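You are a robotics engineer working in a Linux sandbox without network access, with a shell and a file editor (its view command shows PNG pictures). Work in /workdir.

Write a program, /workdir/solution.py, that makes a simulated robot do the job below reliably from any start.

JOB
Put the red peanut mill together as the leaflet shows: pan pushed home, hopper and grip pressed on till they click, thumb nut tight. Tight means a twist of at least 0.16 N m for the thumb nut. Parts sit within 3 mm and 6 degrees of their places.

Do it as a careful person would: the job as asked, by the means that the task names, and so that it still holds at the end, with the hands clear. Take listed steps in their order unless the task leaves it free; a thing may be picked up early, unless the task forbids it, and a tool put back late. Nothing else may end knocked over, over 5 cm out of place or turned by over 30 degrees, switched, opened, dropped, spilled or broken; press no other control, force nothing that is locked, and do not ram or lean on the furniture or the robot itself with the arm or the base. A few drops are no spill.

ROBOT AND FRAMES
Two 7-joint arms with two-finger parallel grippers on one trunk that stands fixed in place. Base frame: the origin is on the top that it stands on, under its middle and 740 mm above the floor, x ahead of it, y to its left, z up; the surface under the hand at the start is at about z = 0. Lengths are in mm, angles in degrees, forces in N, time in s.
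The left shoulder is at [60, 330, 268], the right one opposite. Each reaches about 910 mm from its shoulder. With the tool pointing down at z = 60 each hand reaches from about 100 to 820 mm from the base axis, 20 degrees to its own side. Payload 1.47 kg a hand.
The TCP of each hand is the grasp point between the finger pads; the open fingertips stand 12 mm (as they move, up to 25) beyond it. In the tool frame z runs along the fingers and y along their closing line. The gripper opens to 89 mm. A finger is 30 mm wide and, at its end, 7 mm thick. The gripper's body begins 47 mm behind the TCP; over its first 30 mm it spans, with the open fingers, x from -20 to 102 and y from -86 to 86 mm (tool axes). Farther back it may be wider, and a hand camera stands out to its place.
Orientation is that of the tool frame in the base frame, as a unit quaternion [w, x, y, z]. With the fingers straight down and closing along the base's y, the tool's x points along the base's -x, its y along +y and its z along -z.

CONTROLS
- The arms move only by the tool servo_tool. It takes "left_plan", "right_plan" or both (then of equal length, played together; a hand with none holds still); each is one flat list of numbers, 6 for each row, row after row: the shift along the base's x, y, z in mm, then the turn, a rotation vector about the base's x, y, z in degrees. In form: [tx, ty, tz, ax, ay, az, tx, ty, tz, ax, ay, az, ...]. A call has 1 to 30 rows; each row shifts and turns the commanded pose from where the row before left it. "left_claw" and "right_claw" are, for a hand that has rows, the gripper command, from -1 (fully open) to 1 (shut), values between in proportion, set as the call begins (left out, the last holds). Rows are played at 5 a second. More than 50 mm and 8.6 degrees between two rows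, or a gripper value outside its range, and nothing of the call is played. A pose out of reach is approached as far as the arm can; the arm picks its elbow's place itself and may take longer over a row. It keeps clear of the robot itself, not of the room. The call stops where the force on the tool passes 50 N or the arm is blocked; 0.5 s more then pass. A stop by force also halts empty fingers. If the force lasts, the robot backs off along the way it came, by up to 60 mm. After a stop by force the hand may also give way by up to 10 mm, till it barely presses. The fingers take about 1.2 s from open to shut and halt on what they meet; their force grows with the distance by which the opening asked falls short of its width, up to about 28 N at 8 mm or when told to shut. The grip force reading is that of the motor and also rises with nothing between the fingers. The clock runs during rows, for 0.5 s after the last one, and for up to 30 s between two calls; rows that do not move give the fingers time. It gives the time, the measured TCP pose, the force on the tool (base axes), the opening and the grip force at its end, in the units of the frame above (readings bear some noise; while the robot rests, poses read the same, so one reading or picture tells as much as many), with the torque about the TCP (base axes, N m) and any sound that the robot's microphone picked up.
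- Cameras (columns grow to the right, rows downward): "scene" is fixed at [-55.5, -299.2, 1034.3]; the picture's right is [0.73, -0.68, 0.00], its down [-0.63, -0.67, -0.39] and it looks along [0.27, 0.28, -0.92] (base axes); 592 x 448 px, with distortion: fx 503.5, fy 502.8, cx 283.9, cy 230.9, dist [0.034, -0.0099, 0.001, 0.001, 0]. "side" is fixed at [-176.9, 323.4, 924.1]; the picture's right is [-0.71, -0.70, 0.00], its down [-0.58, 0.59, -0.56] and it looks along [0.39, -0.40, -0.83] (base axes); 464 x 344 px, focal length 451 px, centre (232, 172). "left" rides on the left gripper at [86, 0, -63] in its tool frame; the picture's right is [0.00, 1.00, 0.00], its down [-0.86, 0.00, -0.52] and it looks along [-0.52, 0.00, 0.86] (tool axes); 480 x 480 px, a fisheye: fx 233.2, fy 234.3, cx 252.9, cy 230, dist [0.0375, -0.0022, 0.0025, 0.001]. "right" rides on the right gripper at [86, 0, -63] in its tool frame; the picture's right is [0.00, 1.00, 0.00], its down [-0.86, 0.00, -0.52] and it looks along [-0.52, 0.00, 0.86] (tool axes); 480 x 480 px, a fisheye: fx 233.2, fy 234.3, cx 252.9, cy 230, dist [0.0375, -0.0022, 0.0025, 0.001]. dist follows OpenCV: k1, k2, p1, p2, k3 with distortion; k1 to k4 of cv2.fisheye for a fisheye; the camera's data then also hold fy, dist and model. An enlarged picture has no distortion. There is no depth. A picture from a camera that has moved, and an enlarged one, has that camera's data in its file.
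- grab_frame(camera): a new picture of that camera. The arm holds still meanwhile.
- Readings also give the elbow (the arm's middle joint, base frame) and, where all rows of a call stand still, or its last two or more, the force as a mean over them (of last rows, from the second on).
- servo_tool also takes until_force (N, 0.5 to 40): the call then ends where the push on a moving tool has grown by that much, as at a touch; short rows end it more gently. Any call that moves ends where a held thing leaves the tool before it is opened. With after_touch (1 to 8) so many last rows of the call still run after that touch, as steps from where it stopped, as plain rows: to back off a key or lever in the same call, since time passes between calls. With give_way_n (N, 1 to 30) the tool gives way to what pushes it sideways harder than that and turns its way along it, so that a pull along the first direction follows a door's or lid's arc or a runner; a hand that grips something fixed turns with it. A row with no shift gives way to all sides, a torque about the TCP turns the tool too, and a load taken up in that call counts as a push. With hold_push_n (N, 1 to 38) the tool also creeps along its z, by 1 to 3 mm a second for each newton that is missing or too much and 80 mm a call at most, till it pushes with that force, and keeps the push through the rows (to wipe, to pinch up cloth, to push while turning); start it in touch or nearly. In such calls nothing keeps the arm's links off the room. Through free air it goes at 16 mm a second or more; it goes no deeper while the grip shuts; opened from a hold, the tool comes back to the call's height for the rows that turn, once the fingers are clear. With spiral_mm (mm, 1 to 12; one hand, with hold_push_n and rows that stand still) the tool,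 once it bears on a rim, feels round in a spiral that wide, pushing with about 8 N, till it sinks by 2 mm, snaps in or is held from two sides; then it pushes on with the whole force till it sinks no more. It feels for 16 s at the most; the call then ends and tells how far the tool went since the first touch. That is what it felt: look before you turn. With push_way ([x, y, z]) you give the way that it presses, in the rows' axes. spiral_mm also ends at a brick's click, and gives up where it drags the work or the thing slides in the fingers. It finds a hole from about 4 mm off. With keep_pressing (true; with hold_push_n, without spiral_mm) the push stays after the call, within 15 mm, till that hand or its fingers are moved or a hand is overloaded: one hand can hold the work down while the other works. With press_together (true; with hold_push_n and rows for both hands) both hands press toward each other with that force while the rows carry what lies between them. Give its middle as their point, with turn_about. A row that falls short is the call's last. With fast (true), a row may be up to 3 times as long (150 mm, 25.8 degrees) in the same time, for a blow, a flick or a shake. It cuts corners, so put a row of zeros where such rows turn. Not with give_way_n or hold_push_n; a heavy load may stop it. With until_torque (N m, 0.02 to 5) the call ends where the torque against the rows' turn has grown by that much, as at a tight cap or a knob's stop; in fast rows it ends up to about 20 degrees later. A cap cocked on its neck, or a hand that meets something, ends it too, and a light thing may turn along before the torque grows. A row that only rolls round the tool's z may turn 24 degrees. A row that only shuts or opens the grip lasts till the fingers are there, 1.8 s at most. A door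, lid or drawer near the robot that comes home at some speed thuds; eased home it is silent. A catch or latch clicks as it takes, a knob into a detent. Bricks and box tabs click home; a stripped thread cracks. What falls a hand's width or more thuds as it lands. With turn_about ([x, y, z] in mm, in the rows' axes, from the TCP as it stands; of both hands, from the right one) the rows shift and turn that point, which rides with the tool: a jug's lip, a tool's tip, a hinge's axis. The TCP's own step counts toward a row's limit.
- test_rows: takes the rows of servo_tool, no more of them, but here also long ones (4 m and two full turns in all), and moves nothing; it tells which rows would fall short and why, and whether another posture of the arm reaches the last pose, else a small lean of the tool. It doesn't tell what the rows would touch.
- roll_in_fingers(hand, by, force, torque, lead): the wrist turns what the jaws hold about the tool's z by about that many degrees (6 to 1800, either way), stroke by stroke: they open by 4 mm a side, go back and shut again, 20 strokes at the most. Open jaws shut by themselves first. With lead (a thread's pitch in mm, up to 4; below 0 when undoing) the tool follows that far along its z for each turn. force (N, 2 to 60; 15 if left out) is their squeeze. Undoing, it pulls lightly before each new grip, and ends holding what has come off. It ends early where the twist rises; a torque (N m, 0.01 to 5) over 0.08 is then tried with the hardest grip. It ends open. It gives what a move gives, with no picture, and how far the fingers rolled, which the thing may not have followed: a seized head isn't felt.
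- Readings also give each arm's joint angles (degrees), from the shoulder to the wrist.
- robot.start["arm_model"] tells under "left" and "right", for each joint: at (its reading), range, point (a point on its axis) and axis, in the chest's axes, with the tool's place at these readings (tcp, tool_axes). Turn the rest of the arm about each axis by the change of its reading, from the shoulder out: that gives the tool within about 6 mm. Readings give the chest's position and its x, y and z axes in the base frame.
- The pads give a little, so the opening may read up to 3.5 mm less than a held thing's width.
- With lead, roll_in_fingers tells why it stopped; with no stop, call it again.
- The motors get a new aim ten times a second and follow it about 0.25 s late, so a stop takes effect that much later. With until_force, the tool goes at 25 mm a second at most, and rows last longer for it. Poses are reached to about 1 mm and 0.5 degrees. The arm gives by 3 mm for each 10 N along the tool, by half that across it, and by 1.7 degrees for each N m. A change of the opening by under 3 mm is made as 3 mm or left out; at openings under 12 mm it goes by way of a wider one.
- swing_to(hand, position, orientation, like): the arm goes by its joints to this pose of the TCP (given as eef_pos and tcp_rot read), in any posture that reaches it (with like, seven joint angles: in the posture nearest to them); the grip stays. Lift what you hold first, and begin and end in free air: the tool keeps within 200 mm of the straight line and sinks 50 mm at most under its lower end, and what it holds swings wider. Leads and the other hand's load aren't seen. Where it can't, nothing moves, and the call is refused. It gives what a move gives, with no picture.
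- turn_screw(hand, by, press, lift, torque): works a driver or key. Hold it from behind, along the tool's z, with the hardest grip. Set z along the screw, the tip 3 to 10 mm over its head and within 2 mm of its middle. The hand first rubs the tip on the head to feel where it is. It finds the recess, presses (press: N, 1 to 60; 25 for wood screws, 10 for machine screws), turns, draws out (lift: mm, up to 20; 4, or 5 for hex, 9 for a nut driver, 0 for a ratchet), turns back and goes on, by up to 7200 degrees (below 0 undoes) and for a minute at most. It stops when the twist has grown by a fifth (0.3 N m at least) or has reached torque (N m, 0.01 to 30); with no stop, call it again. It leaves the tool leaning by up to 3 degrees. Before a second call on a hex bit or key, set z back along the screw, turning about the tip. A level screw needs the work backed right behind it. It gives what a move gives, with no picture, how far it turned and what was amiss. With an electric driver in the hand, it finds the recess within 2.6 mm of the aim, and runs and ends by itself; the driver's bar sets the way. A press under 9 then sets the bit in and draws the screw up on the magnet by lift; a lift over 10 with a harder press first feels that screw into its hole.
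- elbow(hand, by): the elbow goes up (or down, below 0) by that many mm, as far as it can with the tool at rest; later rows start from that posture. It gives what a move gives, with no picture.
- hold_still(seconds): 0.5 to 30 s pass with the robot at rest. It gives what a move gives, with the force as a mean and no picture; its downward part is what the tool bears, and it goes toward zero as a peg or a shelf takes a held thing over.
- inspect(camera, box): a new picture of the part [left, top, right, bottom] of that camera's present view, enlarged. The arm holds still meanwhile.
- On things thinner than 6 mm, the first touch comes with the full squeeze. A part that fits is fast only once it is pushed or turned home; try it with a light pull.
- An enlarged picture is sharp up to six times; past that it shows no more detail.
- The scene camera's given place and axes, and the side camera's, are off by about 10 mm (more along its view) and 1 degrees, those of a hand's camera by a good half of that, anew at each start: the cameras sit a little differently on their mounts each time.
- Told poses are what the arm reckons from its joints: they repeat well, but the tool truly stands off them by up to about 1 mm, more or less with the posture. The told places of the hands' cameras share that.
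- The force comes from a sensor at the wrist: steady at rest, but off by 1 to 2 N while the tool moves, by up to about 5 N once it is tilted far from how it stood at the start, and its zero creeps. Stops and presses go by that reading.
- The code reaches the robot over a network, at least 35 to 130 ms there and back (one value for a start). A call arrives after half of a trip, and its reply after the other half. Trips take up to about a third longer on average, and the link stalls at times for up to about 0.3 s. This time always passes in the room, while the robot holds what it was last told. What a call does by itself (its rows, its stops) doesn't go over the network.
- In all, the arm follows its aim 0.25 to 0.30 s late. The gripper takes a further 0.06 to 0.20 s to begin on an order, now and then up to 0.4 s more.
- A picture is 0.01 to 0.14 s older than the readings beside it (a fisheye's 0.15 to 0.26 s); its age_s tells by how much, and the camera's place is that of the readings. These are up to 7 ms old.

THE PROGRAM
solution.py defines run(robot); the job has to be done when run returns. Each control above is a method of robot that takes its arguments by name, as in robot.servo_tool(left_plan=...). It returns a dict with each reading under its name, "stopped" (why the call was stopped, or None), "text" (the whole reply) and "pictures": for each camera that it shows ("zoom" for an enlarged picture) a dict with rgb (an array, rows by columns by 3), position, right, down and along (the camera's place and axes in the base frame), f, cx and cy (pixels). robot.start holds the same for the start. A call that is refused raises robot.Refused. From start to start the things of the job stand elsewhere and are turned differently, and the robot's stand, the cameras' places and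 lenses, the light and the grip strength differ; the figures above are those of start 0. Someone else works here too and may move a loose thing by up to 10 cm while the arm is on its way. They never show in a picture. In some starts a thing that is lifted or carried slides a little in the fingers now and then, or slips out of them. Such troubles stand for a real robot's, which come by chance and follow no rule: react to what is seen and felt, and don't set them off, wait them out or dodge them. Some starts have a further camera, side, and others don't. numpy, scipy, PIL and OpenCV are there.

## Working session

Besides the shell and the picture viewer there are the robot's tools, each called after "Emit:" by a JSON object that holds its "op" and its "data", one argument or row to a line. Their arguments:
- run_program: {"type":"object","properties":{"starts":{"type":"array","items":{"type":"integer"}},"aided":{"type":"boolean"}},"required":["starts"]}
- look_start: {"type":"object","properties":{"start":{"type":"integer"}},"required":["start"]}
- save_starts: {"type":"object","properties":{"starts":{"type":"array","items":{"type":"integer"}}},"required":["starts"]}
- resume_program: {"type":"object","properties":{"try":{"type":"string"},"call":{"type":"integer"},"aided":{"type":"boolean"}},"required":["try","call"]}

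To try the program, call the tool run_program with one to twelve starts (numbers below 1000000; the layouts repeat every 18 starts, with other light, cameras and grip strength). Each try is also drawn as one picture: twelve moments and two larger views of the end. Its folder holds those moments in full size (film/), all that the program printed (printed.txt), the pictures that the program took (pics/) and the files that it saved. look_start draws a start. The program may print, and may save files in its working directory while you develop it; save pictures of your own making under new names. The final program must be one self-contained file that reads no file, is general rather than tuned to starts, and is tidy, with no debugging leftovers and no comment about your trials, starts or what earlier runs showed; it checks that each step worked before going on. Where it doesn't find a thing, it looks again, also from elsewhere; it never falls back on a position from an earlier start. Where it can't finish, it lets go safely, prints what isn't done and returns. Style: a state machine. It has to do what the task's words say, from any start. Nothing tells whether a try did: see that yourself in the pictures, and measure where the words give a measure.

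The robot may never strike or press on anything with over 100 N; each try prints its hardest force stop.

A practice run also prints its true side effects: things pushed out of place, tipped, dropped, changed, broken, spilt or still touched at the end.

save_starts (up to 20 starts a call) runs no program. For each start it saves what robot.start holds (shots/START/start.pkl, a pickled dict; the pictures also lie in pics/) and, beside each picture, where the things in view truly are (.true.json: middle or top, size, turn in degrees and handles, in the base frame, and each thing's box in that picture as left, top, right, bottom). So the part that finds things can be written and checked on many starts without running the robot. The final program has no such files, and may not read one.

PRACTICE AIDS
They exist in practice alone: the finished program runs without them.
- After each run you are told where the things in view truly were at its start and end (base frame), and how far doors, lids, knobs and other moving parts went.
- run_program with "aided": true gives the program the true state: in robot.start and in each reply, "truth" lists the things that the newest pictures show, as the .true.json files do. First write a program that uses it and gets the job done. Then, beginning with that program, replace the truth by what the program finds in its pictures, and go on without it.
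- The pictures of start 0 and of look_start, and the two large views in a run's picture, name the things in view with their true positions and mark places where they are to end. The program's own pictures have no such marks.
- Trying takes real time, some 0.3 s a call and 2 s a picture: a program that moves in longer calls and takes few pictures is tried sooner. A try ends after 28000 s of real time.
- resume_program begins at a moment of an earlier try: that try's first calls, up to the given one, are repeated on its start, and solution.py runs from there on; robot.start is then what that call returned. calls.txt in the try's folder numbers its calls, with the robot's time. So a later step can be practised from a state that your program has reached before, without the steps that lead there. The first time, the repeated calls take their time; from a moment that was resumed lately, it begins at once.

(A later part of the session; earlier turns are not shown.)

```bash
cd /workdir; cat src/b3_vision.py src/c_arm.py src/d_rig.py
```

```text
# ---------------------------------------------------------------- pictures and pose fitting

class View:
    """A picture with its camera's pose, and what of the robot stands in front of the lens."""

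    def __init__(self, picture, camera, screens=()):
        self.rgb, self.camera, self.screens = picture["rgb"], camera, list(screens)
        self.focal = np.array([picture["f"], picture.get("fy", picture["f"])])
        self.middle = np.array([picture["cx"], picture["cy"]])
        self.fisheye = picture["dist"] if picture.get("model") == "fisheye" else None
        self.cache = {}

    @property
    def eye(self):
        return self.camera[:3, 3]

    def project(self, points):
        p = (np.atleast_2d(points) - self.eye) @ self.camera[:3, :3]
        if self.fisheye is None:
            return p[:, :2] / np.maximum(p[:, 2:], 1) * self.focal + self.middle
        r = np.hypot(p[:, 0], p[:, 1]) + 1e-9
        t = np.arctan2(r, p[:, 2])
        bent = t * np.polyval([*self.fisheye[::-1], 1], t * t)
        return p[:, :2] * (bent / r)[:, None] * self.focal + self.middle

    def covers(self, uv, border=3):
        inside = np.all((uv > border) & (uv < np.array(self.rgb.shape[1::-1]) - 1 - border), 1)
        if self.fisheye is not None:
            inside &= np.linalg.norm((uv - self.middle) / self.focal, axis=1) < 1.08
        return inside

    def scale(self, point):
        """Pixels for each mm at a point."""
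        return self.focal[0] / np.linalg.norm(point - self.eye)

    def tones(self):
        return np.log(self.rgb.astype(np.float32) + 30)

    def slopes(self, blur):
        """The picture's gradients and their noise."""
        if blur not in self.cache:
            smooth = cv2.GaussianBlur(self.tones(), (0, 0), blur)
            gx, gy = (cv2.Sobel(smooth, cv2.CV_32F, *d, scale=blur / 8) for d in ((1, 0), (0, 1)))
            noise = np.median(np.sqrt(np.sum(gx[::3, ::3] ** 2 + gy[::3, ::3] ** 2, 2)))
            self.cache[blur] = gx, gy, float(np.clip(noise, 0.003, 0.012))
        return self.cache[blur]

    def profiles(self, uv, normals, offsets, blur):
        """How clear an edge crosses each normal at each offset, from 0 to 1."""
        gx, gy, noise = self.slopes(blur)
        at = (uv[:, None] + offsets[:, None] * normals[:, None]).astype(np.float32)
        gx, gy = (cv2.remap(g, at, None, cv2.INTER_LINEAR) for g in (gx, gy))
        nx, ny = normals.T[:, :, None, None]
        across, along = np.sum((gx * nx + gy * ny) ** 2, 2), np.sum((gx * ny - gy * nx) ** 2, 2)
        strength = np.sqrt(np.maximum(0, across - 4 * along - noise ** 2))
        return np.sqrt(across), strength / (strength + 4 * noise)


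def visible_edges(pieces, T, view, others=(), most=900):
    """Edge points and directions, in the base frame, of pieces (body, pose) that move with T."""
    placed = [(body, T @ at) for body, at in pieces]
    found = []
    for body, at in placed:
        rows = body.edges(apply(inv(at), view.eye))
        points, ways = apply(at, rows[:, :3]), rows[:, 3:] @ at[:3, :3].T
        keep = np.flatnonzero(view.covers(view.project(points)) &
                              (np.abs(np.sum(unit(points - view.eye) * ways, 1)) < 0.97))
        keep = keep[np.linspace(0, len(keep) - 1, min(most, len(keep))).astype(int)]
        for cover, where in placed + list(others) + view.screens:
            back = inv(where)
            keep = keep[~cover.hides(apply(back, points[keep]), apply(back, view.eye))]
        found.append(np.c_[points, ways][keep])
    return np.vstack(found)


class Trace:
    """The edges that one view shows near a model's edges, and how the model's edges move with its pose."""

    def __init__(self, view, rows, pivot, reach):
        points = rows[:, :3]
        self.scale = view.scale(points.mean(0))
        self.uv = view.project(points)
        flow = np.stack([view.project(points + 0.1 * e) - self.uv for e in np.eye(3)], 2) * 10
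        normals = unit(np.einsum("nij,nj->ni", flow, rows[:, 3:]))[:, ::-1] * (1, -1)
        push = np.einsum("ni,nij->nj", normals, flow)
        self.jacobian = np.c_[push, np.cross(points - pivot, push)]
        span = max(4.0, reach * self.scale)
        self.step = 2.0 if span > 45 else 1.0
        self.offsets = np.arange(-np.ceil(span / self.step), np.ceil(span / self.step) + 1) * self.step
        height, clear = view.profiles(self.uv, normals, self.offsets, 1.8 if span > 45 else 1.1)
        before, here, after = height[:, :-2], height[:, 1:-1], height[:, 2:]
        peak = (here > before) & (here >= after)
        self.peaks = np.pad(clear[:, 1:-1] * peak, ((0, 0), (1, 1)))
        exact = self.offsets[1:-1] + self.step * (after - before) / (2 * np.maximum(2 * here - before - after, 1e-9))
        best = np.argsort(-self.peaks[:, 1:-1], 1)[:, :7]
        self.places = np.take_along_axis(exact * peak, best, 1)
        self.weights = np.take_along_axis(self.peaks[:, 1:-1], best, 1)

    def merits(self, moves, width):
        """For many small moves of the model, how near its edges come to those of the picture."""
        near = np.exp(-0.5 * ((self.offsets[:, None, None] - self.places) / max(width * self.scale, 1)) ** 2)
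        table = (near * self.weights).max(2)
        table[[0, -1]] = 0
        index = np.clip(np.rint((moves @ self.jacobian.T - self.offsets[0]) / self.step), 0, len(table) - 1)
        return table[index.astype(int), np.arange(table.shape[1])].mean(1)

    def pull(self, move, width):
        """The weight and the miss in pixels of each edge point."""
        miss = self.places - (self.jacobian @ move)[:, None]
        width = max(width * self.scale, 0.7)
        near = self.weights * np.exp(-0.5 * (miss / width) ** 2)
        total = near.sum(1) + 1e-9
        return total / (total + 0.15) / (width ** 2 + 1), np.sum(near * miss, 1) / total

    def support(self, move):
        miss = self.places - (self.jacobian @ move)[:, None]
        return (self.weights * np.exp(-0.5 * (miss / max(0.4 * self.scale, 0.9)) ** 2)).max(1).mean()


class Fit:
    """The pose at which a model's edges match those of some views."""

    def __init__(self, pieces, guess, views, spread, others=(), pivot=None, play=0.5, frame=np.eye(4)):
        """spread: how far the guess may be off, in mm along and degrees about the axes of the frame."""
        self.pose, self.score, self.scores, self.points, self.information = guess, 0.0, [0.0], 0, np.zeros((6, 6))
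        centre = pieces[0][0].centre if pivot is None else pivot
        sigma = np.r_[spread[:3], np.radians(spread[3:])] + 1e-4
        wide = min(30.0, 2 * (sigma[:3].max() + 0.6 * pieces[0][0].radius * sigma[3:].max()))
        scatter = np.kron(np.eye(2), frame[:3, :3]) * sigma
        prior = np.linalg.inv(scatter @ scatter.T)
        stages = (max(wide, 4.0), 250), (max(wide / 3, 3.0), 400), (2.5, 700), (1.5, 900)
        for stage, (reach, most) in enumerate(stages):
            self.pivot = apply(self.pose, centre)
            seen = [(view, visible_edges(pieces, self.pose, view, others, most)) for view in views]
            traces = [Trace(view, rows, self.pivot, reach) for view, rows in seen if len(rows) > 12]
            if not traces:
                return
            off = np.r_[self.pivot - apply(guess, centre), np.radians(rotvec(self.pose @ inv(guess)))]
            if stage < 2:
                move = self.explore(traces, off, prior, scatter / (1 + 1.5 * stage), reach)
                moves = self.settle(traces, move, off, prior, play, (reach / 12, reach / 20))
            else:
                moves = self.settle(traces, np.zeros(6), off, prior, play, (reach / 3.5, reach / 5, reach / 8))
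            self.pose = pose(self.pivot) @ twist(moves[0]) @ pose(-self.pivot) @ self.pose
        self.scores = [trace.support(move) for trace, move in zip(traces, moves[1:])]
        counts = [len(trace.uv) for trace in traces]
        self.score, self.points = float(np.average(self.scores, weights=np.minimum(counts, 100))), sum(counts)

    @staticmethod
    def explore(traces, off, prior, scatter, reach):
        """A random search that narrows down on the best moves."""
        random = np.random.default_rng(0)
        best = np.zeros((1, 6))
        for count, narrow, width in ((1500, 1.0, 1 / 7), (700, 0.35, 1 / 11), (500, 0.15, 1 / 18)):
            moves = np.vstack([best, best[np.arange(count) % len(best)] +
                               random.normal(size=(count, 6)) @ scatter.T * narrow])
            merit = np.mean([trace.merits(moves, reach * width) for trace in traces], 0)
            best = moves[np.argsort(0.002 * np.sum((moves + off) @ prior * (moves + off), 1) - merit)[:20]]
        return best[0]

    def settle(self, traces, move, off, prior, play, widths):
        """Weighted least squares; each camera may stand off its told place by about the play."""
        size = 6 + 3 * len(traces)
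        x = np.r_[move, np.zeros(size - 6)]
        prior = block_diag(prior, np.eye(size - 6) / (play if len(traces) > 1 else 1e-3) ** 2)
        maps = [np.c_[np.eye(6), np.eye(6, 3) @ np.eye(3, size - 6, 3 * i)] for i in range(len(traces))]
        for width in np.repeat(widths, 4):
            H, g = np.zeros((size, size)), np.zeros(size)
            for trace, M in zip(traces, maps):
                weight, miss = trace.pull(M @ x, width)
                J = trace.jacobian @ M
                H, g = H + 0.4 * J.T @ (J * weight[:, None]), g + 0.4 * J.T @ (weight * miss)
            x = x + np.linalg.solve(H + prior, g - prior @ (x + np.r_[off, np.zeros(size - 6)]))
        self.information = H[:6, :6]
        return [x[:6]] + [M @ x for M in maps]


def solve_mount(sightings, mount, mill):
    """A camera's true pose on its hand and the mill's pose, from the mill's fits in views from several sides.

    A sighting is the tool's pose and the fit that was made with the camera on the given mount.
    """
    def unpack(x):
        return mount @ twist(x[:6]), pose(x[6:9]) @ mill @ turn(EZ, np.degrees(x[9]))

    def misses(x):
        truly, place = unpack(x)
        found = [x[:3] / 6, x[3:6] / 0.012, [(place[2, 3] - BOARD_TOP) / 0.4]]
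        for tool, fit in sightings:
            drift = tool @ mount @ inv(truly) @ inv(tool) @ place @ inv(fit.pose)
            miss = np.r_[apply(drift, fit.pivot) - fit.pivot, np.radians(rotvec(drift))]
            doubt = np.linalg.inv(fit.information + 1e-6 * np.eye(6)) * 9 + np.diag([0.5] * 3 + [0.002] * 3) ** 2
            found.append(np.linalg.solve(np.linalg.cholesky(doubt), miss))
        return np.concatenate(found)

    result = least_squares(misses, np.zeros(10), loss="soft_l1", x_scale=[1, 1, 1, .005, .005, .005, 1, 1, 1, .005])
    return *unpack(result.x), float(np.sqrt(np.mean(result.fun ** 2)))


# ---------------------------------------------------------------- arm kinematics

class Arm:
    """Forward and inverse kinematics of one arm, for many postures at once."""

    WRIST = 200.0
    EASY = np.array([45.0, -15.0, -10.0, 120.0, 0.0, 80.0, 0.0])
    STIFFNESS = np.array([0.15, 0.6, 1.0, 0.3, 0.7, 0.3, 0.05])
    LIMITS = np.array([(-120, 170), (-105, 105), (-170, 170), (20, 174), (-175, 175), (-70, 140), (-175, 175)]).T
    SEEDS = np.array([[0, -20, 0, 125, 0, 80, 0], [50, -50, -60, 125, -40, 80, 0], [-50, -50, 60, 125, 40, 80, 0],
                      [0, -10, 0, 150, 100, 60, 0], [0, -10, 0, 150, -100, 60, 0],
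                      [0, -10, 0, 155, 150, -30, 0], [0, -10, 0, 155, -150, -30, 0]], float)

    def __init__(self, model, chest):
        self.at = np.array(model["at"])
        self.low, self.high = np.clip(np.array(model["range"]).T, *self.LIMITS)
        self.points = apply(chest, model["point"])
        self.axes = unit(model["axis"]) @ chest[:3, :3].T
        u, _, v = np.linalg.svd(np.array(model["tool_axes"]).T)
        self.tool = chest @ pose(model["tcp"], u @ v)
        self.cross = np.array([np.cross(a, np.eye(3)).T for a in self.axes])

    def chain(self, q):
        """The tool's poses, and the points and axes of the joints."""
        q = np.radians(np.atleast_2d(q) - self.at)
        R, t = np.tile(np.eye(3), (len(q), 1, 1)), np.zeros((len(q), 3))
        points, axes = [], []
        for i, K in enumerate(self.cross):
            points.append(R @ self.points[i] + t)
            axes.append(R @ self.axes[i])
            s, c = np.sin(q[:, i])[:, None, None], np.cos(q[:, i])[:, None, None]
            R = R @ (np.eye(3) + s * K + (1 - c) * (K @ K))
            t = points[-1] - R @ self.points[i]
        T = np.tile(np.eye(4), (len(q), 1, 1))
        T[:, :3, :3], T[:, :3, 3] = R, t
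        return T @ self.tool, np.stack(points, 1), np.stack(axes, 1)

    def margin(self, q):
        return np.minimum(q - self.low, self.high - q).min(-1)

    def solve(self, goals, q, steps=25, relax=0.0):
        """Postures for the goals, starting from q; relax draws them toward an easy one."""
        q = np.array(np.broadcast_to(q, (max(len(goals), len(np.atleast_2d(q))), 7)), float)
        for step in range(steps + 1):
            T, points, axes = self.chain(q)
            swing = rotvec(goals[:, :3, :3] @ T[:, :3, :3].transpose(0, 2, 1))
            error = np.c_[(goals[:, :3, 3] - T[:, :3, 3]) / 4, swing]
            size = np.linalg.norm(error, axis=1)
            if step == steps or (not relax and size.max() < 0.05):
                return q, size < 0.3
            arms = np.cross(axes, T[:, None, :3, 3] - points) * np.radians(1) / 4
            J = np.concatenate([arms, axes], 2).transpose(0, 2, 1)
            pull = np.zeros_like(q)
            if relax and step < steps - 4:
                pull = self.STIFFNESS * (self.EASY - q) * 0.25
                pull += np.maximum(0, self.low + 22 - q) - np.maximum(0, q - self.high + 22)
                pull = np.clip(pull * relax, -12, 12)
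            error = error * np.minimum(1, 35 / (size + 1e-9))[:, None] - np.einsum("nij,nj->ni", J, pull)
            x = np.linalg.solve(J @ J.transpose(0, 2, 1) + 0.003 * np.eye(6), error[..., None])[..., 0]
            q = np.clip(q + pull + np.einsum("nij,ni->nj", J, x), self.low + 1, self.high - 1)

    def postures(self, goals):
        """Several postures for each goal: the goals' indices and the joint angles."""
        index = np.repeat(np.arange(len(goals)), len(self.SEEDS))
        q = np.tile(self.SEEDS, (len(goals), 1))
        wrist = goals[index, :3, 3] - self.WRIST * goals[index, :3, 2] - self.points[0]
        q[:, 0] += np.degrees(np.arctan2(wrist[:, 1], wrist[:, 0])) * self.axes[0, 2]
        T, _, axes = self.chain(q)
        across, wanted = T[:, :3, 0], goals[index, :3, 0]
        roll = np.arctan2(np.sum(np.cross(across, wanted) * axes[:, 6], 1), np.sum(across * wanted, 1))
        q[:, 6] = np.clip(np.degrees(roll), -150, 150)
        q, reached = self.solve(goals[index], q, 28, 1.0)
        return index[reached], q[reached]

    def balls(self, q):
        """The tool's poses, and spheres round the links from the shoulder to the flange."""
        T, p, axes = self.chain(q)
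        forearm, last = unit(axes[:, 4] * np.sum(axes[:, 4] * (p[:, 4] - p[:, 3]), 1)[:, None]), T[:, :3, 2]
        centres = ([p[:, 1] + t * (p[:, 2] - p[:, 1]) for t in (0, 0.35, 0.7)] + [p[:, 3]] +
                   [p[:, 4] - s * forearm for s in (290, 210, 135, 65, 0)] + [p[:, 6] - s * last for s in (95, 35)])
        radii = np.broadcast_to(np.array([80, 72, 68, 85, 62, 54, 52, 52, 58, 48, 46])[:, None], (len(T), 11, 1))
        return T, np.concatenate([np.stack(centres, 1), radii], 2)

    def freedom(self, q):
        """How readily the tool moves in its worst direction: zero in a singular posture."""
        T, points, axes = self.chain(q)
        arms = np.cross(axes, (T[:, :3, 3] - self.WRIST * T[:, :3, 2])[:, None] - points) / 300
        return np.linalg.svd(np.concatenate([arms, axes], 2), compute_uv=False)[:, -1]

    def strain(self, q):
        """How far a posture is from an easy one and how near to the joints' ends."""
        near = np.maximum(0, 25 - np.minimum(q - self.low, self.high - q))
        return (self.STIFFNESS * (q - self.EASY) ** 2).sum(-1) / 4000 + (near ** 2).sum(-1) / 150



# ---------------------------------------------------------------- the robot

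class Trouble(Exception):
    """A step didn't go as planned."""


class Refusal(Trouble):
    """The robot wouldn't carry out a call."""


class Moved(Trouble):
    """The mill isn't where it was last seen."""


def told_camera(picture):
    u, _, v = np.linalg.svd(np.c_[picture["right"], picture["down"], picture["along"]])
    return pose(picture["position"], u @ v)


class Rig:
    """The robot's controls and latest readings, in terms of poses."""

    def __init__(self, robot):
        self.robot, self.now, self.heard = robot, robot.start, ""
        chest = pose(self.now["chest position"], np.array(self.now["chest axes"]).T)
        self.arms = {hand: Arm(self.now["arm_model"][hand], chest) for hand in HANDS}
        self.lenses = {hand: self.now["pictures"][hand] for hand in HANDS}
        self.mounts = {hand: inv(self.tool(hand)) @ told_camera(self.lenses[hand]) for hand in HANDS}
        self.aims = {hand: self.tool(hand) for hand in HANDS}
        self.settled = False

    def call(self, name, **arguments):
        try:
            reply = getattr(self.robot, name)(**arguments)
        except self.robot.Refused as refusal:
            raise Refusal(f"{name} was refused: {refusal}") from None
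        if "left_eef_pos" in reply:
            self.now = reply
        self.heard += reply["text"]
        return reply

    def tool(self, hand):
        w, x, y, z = self.now[hand + "_tcp_rot"]
        return pose(self.now[hand + "_eef_pos"], Rotation.from_quat((x, y, z, w)).as_matrix())

    def joints(self, hand):
        return np.array(self.now[hand + "_joint angles"], float)

    def opening(self, hand):
        return float(np.clip(self.now[hand + "_width"], 0, FULL_OPENING))

    def force(self, hand):
        return np.array(self.now[hand + "_force"], float)

    def rows(self, hand, rows, **options):
        """Plays the rows; tells whether they were stopped."""
        self.settled = False
        return bool(self.call("servo_tool", **{hand + "_plan": np.ravel(rows).tolist()}, **options)["stopped"])

    def step(self, hand, offset, swing=(0, 0, 0), speed=100.0, **options):
        """Shifts and turns the commanded pose; tells whether that was stopped."""
        count = max(1, int(np.ceil(max(np.linalg.norm(offset) * 5 / speed, np.linalg.norm(swing) / 6))))
        row = np.r_[offset, swing] / count
        stopped = any(self.rows(hand, [row] * min(30, count - done), **options) for done in range(0, count, 30))
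        aim = self.aims[hand]
        aim = pose(aim[:3, 3] + offset, turn(swing, np.linalg.norm(swing))[:3, :3] @ aim[:3, :3])
        self.aims[hand] = self.tool(hand) if stopped else aim
        return stopped

    def move(self, hand, goal, speed=100.0, **options):
        """Goes straight to a pose, making up for some of the last miss; tells whether it was stopped."""
        here = self.aims[hand] = blend(self.aims[hand], self.tool(hand), 0.3)
        return self.step(hand, goal[:3, 3] - here[:3, 3], rotvec(goal @ inv(here)), speed, **options)

    def swing(self, hand, posture):
        goal = self.arms[hand].chain(posture)[0][0]
        x, y, z, w = Rotation.from_matrix(goal[:3, :3]).as_quat().tolist()
        self.settled = False
        reply = self.call("swing_to", hand=hand, position=goal[:3, 3].tolist(), orientation=[w, x, y, z],
                          like=posture.tolist())
        self.aims[hand] = goal
        if gap(self.tool(hand), goal)[0] > 5:
            self.aims[hand] = self.tool(hand)
            raise Trouble(f"the {hand} arm was held up: {reply['stopped']}")

    def jaws(self, hand, opening):
        self.rows(hand, np.zeros(6), **{hand + "_claw": float(np.clip(1 - 2 * opening / FULL_OPENING, -1, 1))})

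    def rest(self):
        if not self.settled:
            self.call("hold_still", seconds=0.5)
        self.settled = True

    def look(self, hand, point, radius):
        """An enlarged picture of the surroundings of a point."""
        self.rest()
        tool = self.tool(hand)
        lens = View(self.lenses[hand], tool @ self.mounts[hand])
        size = np.array(lens.rgb.shape[1::-1])
        half = np.clip(radius * lens.scale(point), size.min() / 12, size.min() / 3.6)
        middle = np.clip(lens.project(point)[0], half, size - half)
        box = np.rint(np.r_[middle - half, middle + half]).astype(int).tolist()
        picture = self.call("inspect", camera=hand, box=box)["pictures"]["zoom"]
        screens = [screen for each in HANDS for screen in gripper_screens(self.tool(each), self.opening(each))]
        return View(picture, lens.camera, screens)
```

```bash
cd /workdir; cat src/e_space.py src/f_find.py src/g1_world.py src/g2_locate.py
```

```text
# ---------------------------------------------------------------- keeping clear

def fill(x0, x1, y0, y1, z0, z1, radius, margin):
    """Rows of a centre and a radius: spheres that fill a box, and a margin round it."""
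    rows = [np.linspace(a + 0.8 * radius, b - 0.8 * radius, 1 + int(np.ceil((b - a - 1.6 * radius) / 1.4 / radius)))
            if b - a > 2 * radius else [(a + b) / 2] for a, b in ((x0, x1), (y0, y1), (z0, z1))]
    return np.array([(*centre, radius + margin) for centre in itertools.product(*rows)])


PAD_BALLS = np.vstack([fill(-15, 15, 0, 7, -9, 0, 3.5, 0.3), fill(-15, 15, 0, 12.5, -38, -7, 6.25, 0.5)])
SHELL_BALLS = np.vstack([fill(-24, 28, -52, 52, -72, -47, 9, 2), fill(-32, 34, -54, 54, -160, -68, 22, 3),
                         fill(73, 110, -13, 13, -102, -63, 10, 4), fill(35, 75, -12, 12, -130, -95, 14, 3),
                         fill(-57, -30, -25, 25, -125, -80, 13.5, 3), fill(-38, 38, -52, 52, -185, -145, 25, 3)])
HULL_BALLS = np.array([(0, 25, -5, 38), (0, -25, -5, 38), (0, 50, -60, 42), (0, -50, -60, 42), (0, 0, -115, 66),
                       (88, 0, -84, 34), (-42, 0, -102, 36), (0, 0, -165, 54)], float)


def pad_balls(opening):
    pad = PAD_BALLS + (0, opening / 2, fingertip(opening), 0)
    return np.vstack([pad, pad * (1, -1, 1, 1)])


def shell_balls(opening):
    """The gripper behind its pads."""
    knuckle = [np.interp(opening, (0, 44, 89), values) for values in ((0, 0, 0), (39, 58, 74), (-42, -52, -68))]
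    links = np.c_[np.linspace((0, opening / 2 + 15, fingertip(opening) - 40), knuckle, 4), np.full(4, 15.0)]
    return np.vstack([links, links * (1, -1, 1, 1), SHELL_BALLS])


def gripper_balls(opening):
    return np.vstack([pad_balls(opening), shell_balls(opening)])


@functools.cache
def body_balls(body):
    balls = fill(*np.ravel([body.low, body.high], "F"), 5.5, 1)
    return balls[body.distance(balls[:, :3]) < 2]


def carried(poses, balls):
    """The spheres at each of the poses."""
    poses = np.reshape(poses, (-1, 4, 4))
    centres = balls[:, :3] @ poses[:, :3, :3].transpose(0, 2, 1) + poses[:, None, :3, 3]
    return np.concatenate([centres, np.broadcast_to(balls[:, 3:], (len(poses), len(balls), 1))], 2)


def room_among(things, balls, most=25.0):
    """For each set of spheres, how far it is from the things (body, pose), up to a limit."""
    centres, radii = balls[..., :3].reshape(-1, 3), balls[..., 3].ravel()
    room = np.full(len(radii), float(most))
    for group in (np.flatnonzero(radii <= 18), np.flatnonzero(radii > 18)):
        if len(group):
            points, size = centres[group], radii[group]
            limit = size.max() + most
            low, high = points.min(0) - limit, points.max(0) + limit
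            for body, at in things:
                middle, half = apply(at, body.centre), np.abs(at[:3, :3]) @ (body.high - body.centre)
                if np.all((middle + half > low) & (middle - half < high)):
                    room[group] = np.minimum(room[group], body.distance(apply(inv(at), points), limit) - size)
    return room.reshape(balls.shape[:2]).min(1)


def room_between(balls, others):
    """For each set of spheres, how far it is from the other spheres."""
    others = others if others.ndim == 3 else others[None]
    apart = np.linalg.norm(balls[:, :, None, :3] - others[:, None, :, :3], axis=3)
    return (apart - balls[:, :, None, 3] - others[:, None, :, 3]).min((1, 2))


def whole_arm(arm, q):
    tools, links = arm.balls(q)
    return np.concatenate([links, carried(tools, HULL_BALLS)], 1)


def arm_room(arm, q, things):
    """How far the links are from the things, and the wrist and hand from the upper arm."""
    balls = whole_arm(arm, q)
    return np.minimum(room_among(things, balls[:, 3:11]), room_between(balls[:, 8:], balls[:, :3]) + 10)


def reach(arm, ways, things):
    """For each way (poses that the tool goes through) the least strain, and the posture to begin it in."""
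    costs, firsts = np.full(len(ways), np.inf), np.zeros((len(ways), 7))
    wrists = ways[:, :, :3, 3] - arm.WRIST * ways[:, :, :3, 2]
    near = np.flatnonzero(np.linalg.norm(wrists - arm.points[0], axis=2).max(1) < 720)
    if not len(near):
        return costs, firsts
    index, first = arm.postures(ways[near, 0])
    index, q, cost = near[index], first, np.zeros(len(first))
    for station in range(ways.shape[1]):
        if not len(q):
            return costs, firsts
        q, reached = arm.solve(ways[index, station], q, 8)
        room, freedom = arm_room(arm, q, things), arm.freedom(q) if ways.shape[1] > 1 else 1
        cost = np.maximum(cost, arm.strain(q) + np.maximum(0, 20 - room) / 15 + np.maximum(0, 0.3 - freedom) * 20)
        good = reached & (arm.margin(q) > 4) & (room > 3) & (freedom > 0.14)
        index, first, q, cost = index[good], first[good], q[good], cost[good]
    order = np.argsort(-cost)
    costs[index[order]], firsts[index[order]] = cost[order], first[order]
    return costs, firsts


class Router:
    """Finds swings that take an arm from one posture to another, clear of the things and the other arm."""

    def __init__(self, arm, things, balls, other):
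        self.arm, self.things, self.balls, self.other = arm, things, balls, other

    def room(self, q):
        hand = room_among(self.things, carried(self.arm.chain(q)[0], self.balls))
        apart = room_between(whole_arm(self.arm, q), self.other)
        return np.min([hand, arm_room(self.arm, q, self.things) + 8, apart], 0)

    def clear(self, a, b):
        """Whether the swing keeps its distance; near its ends it needs no more than they have."""
        for spacing in (12.0, 1.5):
            q = np.linspace(a, b, 3 + int(np.abs(b - a).max() / spacing))
            room, tcp = self.room(q), self.arm.chain(q)[0][:, :3, 3]
            needed = [room[end] - 2 + 0.12 * np.linalg.norm(tcp - tcp[end], axis=1) for end in (0, -1)]
            if np.any(room < np.minimum(np.minimum(*needed), 16)):
                return False
        return True

    def raised(self, q, heights):
        tool = self.arm.chain(q)[0][0]
        higher, reached = self.arm.solve(np.array([shift(z=h) @ tool for h in heights]), q, 16, 0.3)
        return [each for each in higher[reached & (self.room(higher) > 12)] if self.clear(q, each)]

    def pieces(self, a, b):
        """The swing cut into pieces that neither sag nor stray far from a straight line."""
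        tcp = self.arm.chain(np.linspace(a, b, 13))[0][:, :3, 3]
        stray = np.linalg.norm(np.cross(tcp - tcp[0], unit(tcp[-1] - tcp[0])), axis=1).max()
        if stray < 120 and tcp[:, 2].min() > min(tcp[0, 2], tcp[-1, 2]) - 25 and np.abs(b - a).max() < 170:
            return [b]
        return self.pieces(a, (a + b) / 2) + self.pieces((a + b) / 2, b)

    def stops(self, start, goal):
        """Lists of postures to go by, the plainest first."""
        yield []
        ups, downs = (self.raised(q, (50, 110, 190, 280)) for q in (start, goal))
        pairs = itertools.product([[]] + [[q] for q in ups], [[]] + [[q] for q in downs])
        lifts = sorted((a + b for a, b in pairs), key=lambda way: sum(self.arm.chain(q)[0][0, 2, 3] for q in way))
        yield from lifts[1:]
        a, b = (ups or [start])[-1], (downs or [goal])[-1]
        middles = (a + b) / 2 + np.random.default_rng(0).normal(size=(300, 7)) * (35, 25, 25, 25, 35, 30, 40)
        middles = middles[(self.arm.margin(middles) > 3) & (self.room(middles) > 20)]
        for middle in sorted(middles, key=lambda q: np.linalg.norm(q - (a + b) / 2))[:60]:
            yield ups[-1:] + [middle] + downs[-1:]

    def route(self, start, goal):
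        for stops in self.stops(start, goal):
            legs = list(itertools.pairwise([start, *stops, goal]))
            if all(self.clear(*leg) for leg in legs):
                return [q for leg in legs for q in self.pieces(*leg)]
        return None


# ---------------------------------------------------------------- finding things

BENCH = np.array([(-80.0, -640.0), (720.0, 640.0)])


class Chart:
    """The edges of some views, sorted by direction and laid onto level planes over the table."""

    CELL, LEVEL, WAYS = 2.0, 4.0, 8

    def __init__(self, views, bounds=BENCH):
        self.low = bounds[0]
        self.size = tuple(((bounds[1] - bounds[0]) / self.CELL).astype(int))
        self.sheets = [sheet for sheet in map(self.flatten, views) if sheet]
        self.layers = {}

    def flatten(self, view):
        """A view's edges as if they lay on the table, on a grid of 1 mm."""
        def grid(low, high, cell):
            xy = np.stack(np.meshgrid(*(np.arange(a, b, cell) for a, b in zip(low, high))), 2)
            uv = view.project(np.c_[xy.reshape(-1, 2), np.zeros(xy.size // 2)])
            return xy, uv.reshape(xy.shape).astype(np.float32), view.covers(uv).reshape(xy.shape[:2])

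        xy, _, seen = grid(self.low - 60, self.low + np.array(self.size) * self.CELL + 60, 10)
        if not seen.any():
            return None
        low = xy[seen].min(0) - 10
        _, uv, seen = grid(low, xy[seen].max(0) + 10, 1)
        zoom = view.scale(np.r_[xy.mean((0, 1)), 0])
        tones = cv2.GaussianBlur(view.tones(), (0, 0), max(0.5, 0.5 * zoom))
        flat = cv2.GaussianBlur(cv2.remap(tones, uv, None, cv2.INTER_LINEAR), (0, 0), 0.7)
        gx, gy = (cv2.Sobel(flat, cv2.CV_32F, *d, scale=1 / 8) for d in ((1, 0), (0, 1)))
        xx, xy, yy = ((a * b).sum(2) for a, b in ((gx, gx), (gx, gy), (gy, gy)))
        noise = np.clip(np.median(np.sqrt(xx + yy)[seen]), 0.004, 0.012)
        ways = []
        for c, s in arc(1, 0, 180, count=self.WAYS + 1)[:-1]:
            across = c * c * xx + 2 * c * s * xy + s * s * yy
            strength = np.sqrt(np.maximum(0, across - 6 * (xx + yy - across) - 2 * noise ** 2))
            ways.append(cv2.dilate((250 * seen * strength / (strength + 4 * noise)).astype(np.uint8), np.ones((3, 3))))
        return view.eye, low, ways, seen.astype(np.uint8)

    def layer(self, level):
        if level not in self.layers:
            total, most = np.zeros((2, self.WAYS, *self.size[::-1]), np.uint16)
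            count = np.zeros(self.size[::-1], np.uint16)
            for eye, low, ways, seen in self.sheets:
                grow = eye[2] / (eye[2] - level * self.LEVEL)
                warp = np.c_[np.eye(2) * grow * self.CELL, eye[:2] + (self.low - eye[:2]) * grow - low]
                laid = [cv2.warpAffine(m, warp, self.size, flags=cv2.INTER_LINEAR | cv2.WARP_INVERSE_MAP)
                        for m in ways + [seen]]
                total, most, count = total + laid[:-1], np.maximum(most, laid[:-1]), count + laid[-1]
            self.layers[level] = ((most + total // np.maximum(count, 1)) // 2).astype(np.uint8)
        return self.layers[level]

    def match(self, rows):
        """How well edges (rows of a point and a direction) fit when shifted to each cell."""
        total = np.zeros(self.size[::-1], np.uint16)
        cells = np.rint(rows[:, :3] / (self.CELL, self.CELL, self.LEVEL)).astype(int)
        ways = np.rint(np.arctan2(rows[:, 3], -rows[:, 4]) / np.pi * self.WAYS).astype(int) % self.WAYS
        width, height = self.size
        for (x, y, level), way in zip(cells, ways):
            if abs(x) < width and abs(y) < height:
                total[max(0, -y):height - max(0, y), max(0, -x):width - max(0, x)] += \
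                    self.layer(level)[way, max(0, y):height + min(0, y), max(0, x):width + min(0, x)]
        return total.astype(np.float32) / (250 * len(rows))

    def search(self, body, attitude, yaws, heights, count, allowed=None):
        """The best matches of a body that rests in an attitude, as scores and poses."""
        rest = shift(z=-apply(attitude, body.creases[:, :3])[:, 2].min()) @ attitude
        rest = pose(-apply(rest, body.centre) * (1, 1, 0)) @ rest
        eye = apply(inv(rest), (0, 0, 450))
        rows = body.edges(eye)
        rows = rows[~body.hides(rows[:, :3], eye) & (np.abs(rows[:, 3:] @ rest[2, :3]) < 0.75)]
        rows = rows[np.random.default_rng(0).permutation(len(rows))[:70 if len(yaws) > 6 else 200]]
        placings = [shift(z=z) @ turn(EZ, yaw) @ rest for yaw in yaws for z in heights]
        best, which = np.zeros(self.size[::-1], np.float32), np.zeros(self.size[::-1], int)
        for i, T in enumerate(placings):
            score = self.match(np.c_[apply(T, rows[:, :3]), rows[:, 3:] @ T[:3, :3].T])
            which[score > best] = i
            best = np.maximum(best, score)
        y, x = np.nonzero((best >= cv2.dilate(best, np.ones((9, 9)))) & (best > 0.3 * best.max()))
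        poses = np.array([pose((*(self.low + self.CELL * np.array(cell)), 0)) @ placings[i]
                          for *cell, i in zip(x, y, which[y, x])]).reshape(-1, 4, 4)
        order = np.argsort(-best[y, x])
        if allowed and len(order):
            order = order[allowed(poses[order])]
        return [(float(best[y[i], x[i]]), poses[i]) for i in order[:count]]


def best_views(views, point, things):
    """The three sharpest of the views that have a point well in sight."""
    def shows(view):
        hidden = any(body.hides(apply(inv(at), [point]), apply(inv(at), view.eye))[0] for body, at in things)
        return view.covers(view.project(point), 14 * view.scale(point))[0] and not hidden

    return sorted(filter(shows, views), key=lambda view: -view.scale(point))[:3]


def best_fit(body, guesses, views, spread, others=(), **options):
    fits = [Fit([(body, np.eye(4))], guess, views, spread, others, **options) for guess in guesses]
    return max(fits, key=lambda fit: fit.score)


# ---------------------------------------------------------------- what is known of the bench

UPRIGHT = np.eye(4)
FIXTURES = [(TABLE, UPRIGHT), (STAND, UPRIGHT), (FOOT, shift(60, 330)), (FOOT, shift(60, -330)),
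            (Body([block(-600, 900, 690, 1200, 0, 1200, False)]), UPRIGHT)]
BACK_WALL = Body([block(193, 400, -1200, 1200, 0, 1200, False), block(-35, 400, -1200, 1200, 600, 1200, False)])
CLUTTER = Body([block(-90, 900, 570, 1200, 0, 130, False), block(-90, 900, -1200, -570, 0, 130, False)])
UNSEEN = [(BACK_WALL, shift(450)),
          (Body([Prism([[(440, 0), (900, 0), (900, 270), (586, 270)]], -900, 900, False)]), turn(EX, 90))]
PARTS_TOP = 105.0
PARTS_LAYER = Body([block(60, 900, -900, 900, 0, PARTS_TOP, False)])
FLOOR = (TABLE, BODIES["board"], BODIES["fittings"])


class World:
    def __init__(self):
        self.mill = self.board = self.leaflet = None
        self.loose = {}
        self.seats = {"mill": np.eye(4)}
        self.square = 0.0

    def assembly(self, without=None):
        """The mill and what is on it, in the mill's frame."""
        return [(BODIES[name], seat) for name, seat in self.seats.items() if name != without]

    def mounted(self, without=None):
        return [(body, self.mill @ seat) for body, seat in self.assembly(without)]

    def seat(self, name):
        """Where a part goes now: the crank follows the auger's square and the grip the crank's pin."""
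        if name == "crank":
            return SEATS[name] @ turn(EZ, self.square)
        if name == "grip":
            return self.seats["crank"] @ inv(SEATS["crank"]) @ SEATS[name]
        return SEATS[name]

    def turn_crank(self, place):
        """Notes the crank's pose in the mill's frame; the grip goes along."""
        if "grip" in self.seats:
            self.seats["grip"] = place @ inv(self.seats["crank"]) @ self.seats["grip"]
        self.seats["crank"] = place

    def furniture(self):
        if self.board is None or self.leaflet is None:
            return FIXTURES + UNSEEN
        return FIXTURES + [(BODIES["board"], self.board), (BODIES["fittings"], self.board),
                           (CLUTTER, shift(y=self.board[1, 3])), (BODIES["leaflet"], self.leaflet),
                           (BACK_WALL, self.leaflet @ turn(EX, -90))]

    def strewn(self, without=None):
        return [(BODIES[name], at) for name, at in self.loose.items() if name != without]

    def things(self, without=None):
        """Everything that is known to stand on the bench."""
        return self.furniture() + self.strewn(without) + self.mounted(without)

    def hazards(self):
        """What a swinging arm keeps clear of: it stays above any place where a part might lie."""
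        if self.mill is None:
            return self.furniture() + [(PARTS_LAYER, UPRIGHT), (PARTS_LAYER, shift(z=80))]
        return self.things() + [(PARTS_LAYER, UPRIGHT)]


def level(T, height):
    """The pose set upright at a height."""
    return pose((*T[:2, 3], height)) @ turn(EZ, heading(T[:3, 0]))


def find_mill(views, assembly):
    body, fits = BODIES["mill"], []
    for view in views:
        red = (view.rgb[..., 0] > 2.0 * view.rgb[..., 1] + 8) & (view.rgb[..., 2] > 0.7 * view.rgb[..., 1])
        if red.mean() > 0.02:
            for _, guess in Chart([view]).search(body, UPRIGHT, range(0, 360, 5), [BOARD_TOP], 2):
                if view.covers(view.project(apply(guess, body.centre)), 40)[0]:
                    fits += [Fit(assembly, guess @ turn(EZ, spin), [view], (5, 5, 8, 0.8, 0.8, 3))
                             for spin in (0, 90, 180, 270)]
    fit = max(fits, key=lambda fit: fit.score, default=None)
    return level(fit.pose, BOARD_TOP) if fit and fit.score > 0.3 else None


def find_furniture(chart, views, others):
    """The poses of the board and of the leaflet behind it."""
    matches = chart.search(BODIES["board"], UPRIGHT, np.arange(-102, -78, 0.5), [0], 3)
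    board = best_fit(BODIES["board"], [at for _, at in matches], views, (4, 4, 0, 0, 0, 0.7), others, play=2)

    def behind(poses):
        gaps = np.array([apply(inv(board.pose) @ at, [(0, -210, 0), (0, 210, 0)])[:, 1].min() for at in poses]) - 140
        return (gaps > 12) & (gaps < 150)

    lower_edge = Body([block(-1, 1, -210, 210, 0, 2)], 4.0)
    matches = chart.search(lower_edge, UPRIGHT, np.arange(-8, 8.1, 0.5), [0], 3, behind)
    guesses = [at @ shift(y=y) @ turn(EX, 90) for _, at in matches for y in (-20, 0, 20)]
    leaflet = best_fit(BODIES["leaflet"], guesses, views, (2, 7, 0, 0, 0, 0.5), others, play=2)
    if min(board.score, leaflet.score) < 0.3:
        raise Trouble("the board or the leaflet wasn't made out")
    return board.pose, leaflet.pose


# How a part is likely to rest: its tilt, the step of its turns about the vertical, and its heights.
RESTS = {"pan": [(0, 5, (0, 8))], "hopper": [(0, 360, (0, 8))], "cover": [(0, 360, (0, 4, 8))],
         "crank": [(0, 5, (0, 8, 16))], "burr": [(0, 15, (0, 8))], "auger": [(0, 360, (0, 8)), (90, 8, (0, 8))],
         "nut": [(0, 360, (0, 8)), (45, 30, (0,))], "grip": [(83, 15, (0, 8))]}


def find_part(name, chart, views, world, count):
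    """Fits of a part, the best first, at places that nothing else takes up."""
    body, things, fits = BODIES[name], world.things(name), []
    core = body_balls(body) * (1, 1, 1, 0)
    core = core[body.distance(core[:, :3]) < 0.5]
    solids = [(each, at) for each, at in things if each not in FLOOR]

    def free(poses):
        middles = (poses @ np.r_[body.centre, 1])[:, :3]
        taken = [np.all(np.abs(apply(inv(at), middles) - each.centre) < each.high - each.centre, 1)
                 for each, at in world.strewn(name)]
        return (room_among(solids, carried(poses, core)) > -1.5) & ~np.any(taken, 0)

    for tilt, step, heights in RESTS[name]:
        for score, guess in chart.search(body, turn(EY, tilt), range(0, 360, step), heights, count, free):
            clear = best_views(views, apply(guess, body.centre), solids)
            fit = Fit([(body, UPRIGHT)], guess, clear, (2.5, 2.5, 3, 9, 9, 4), things)
            fits.append((fit.score + score, fit))
    return [fit for _, fit in sorted(fits, key=lambda pair: -pair[0]) if fit.score > 0.15]
```

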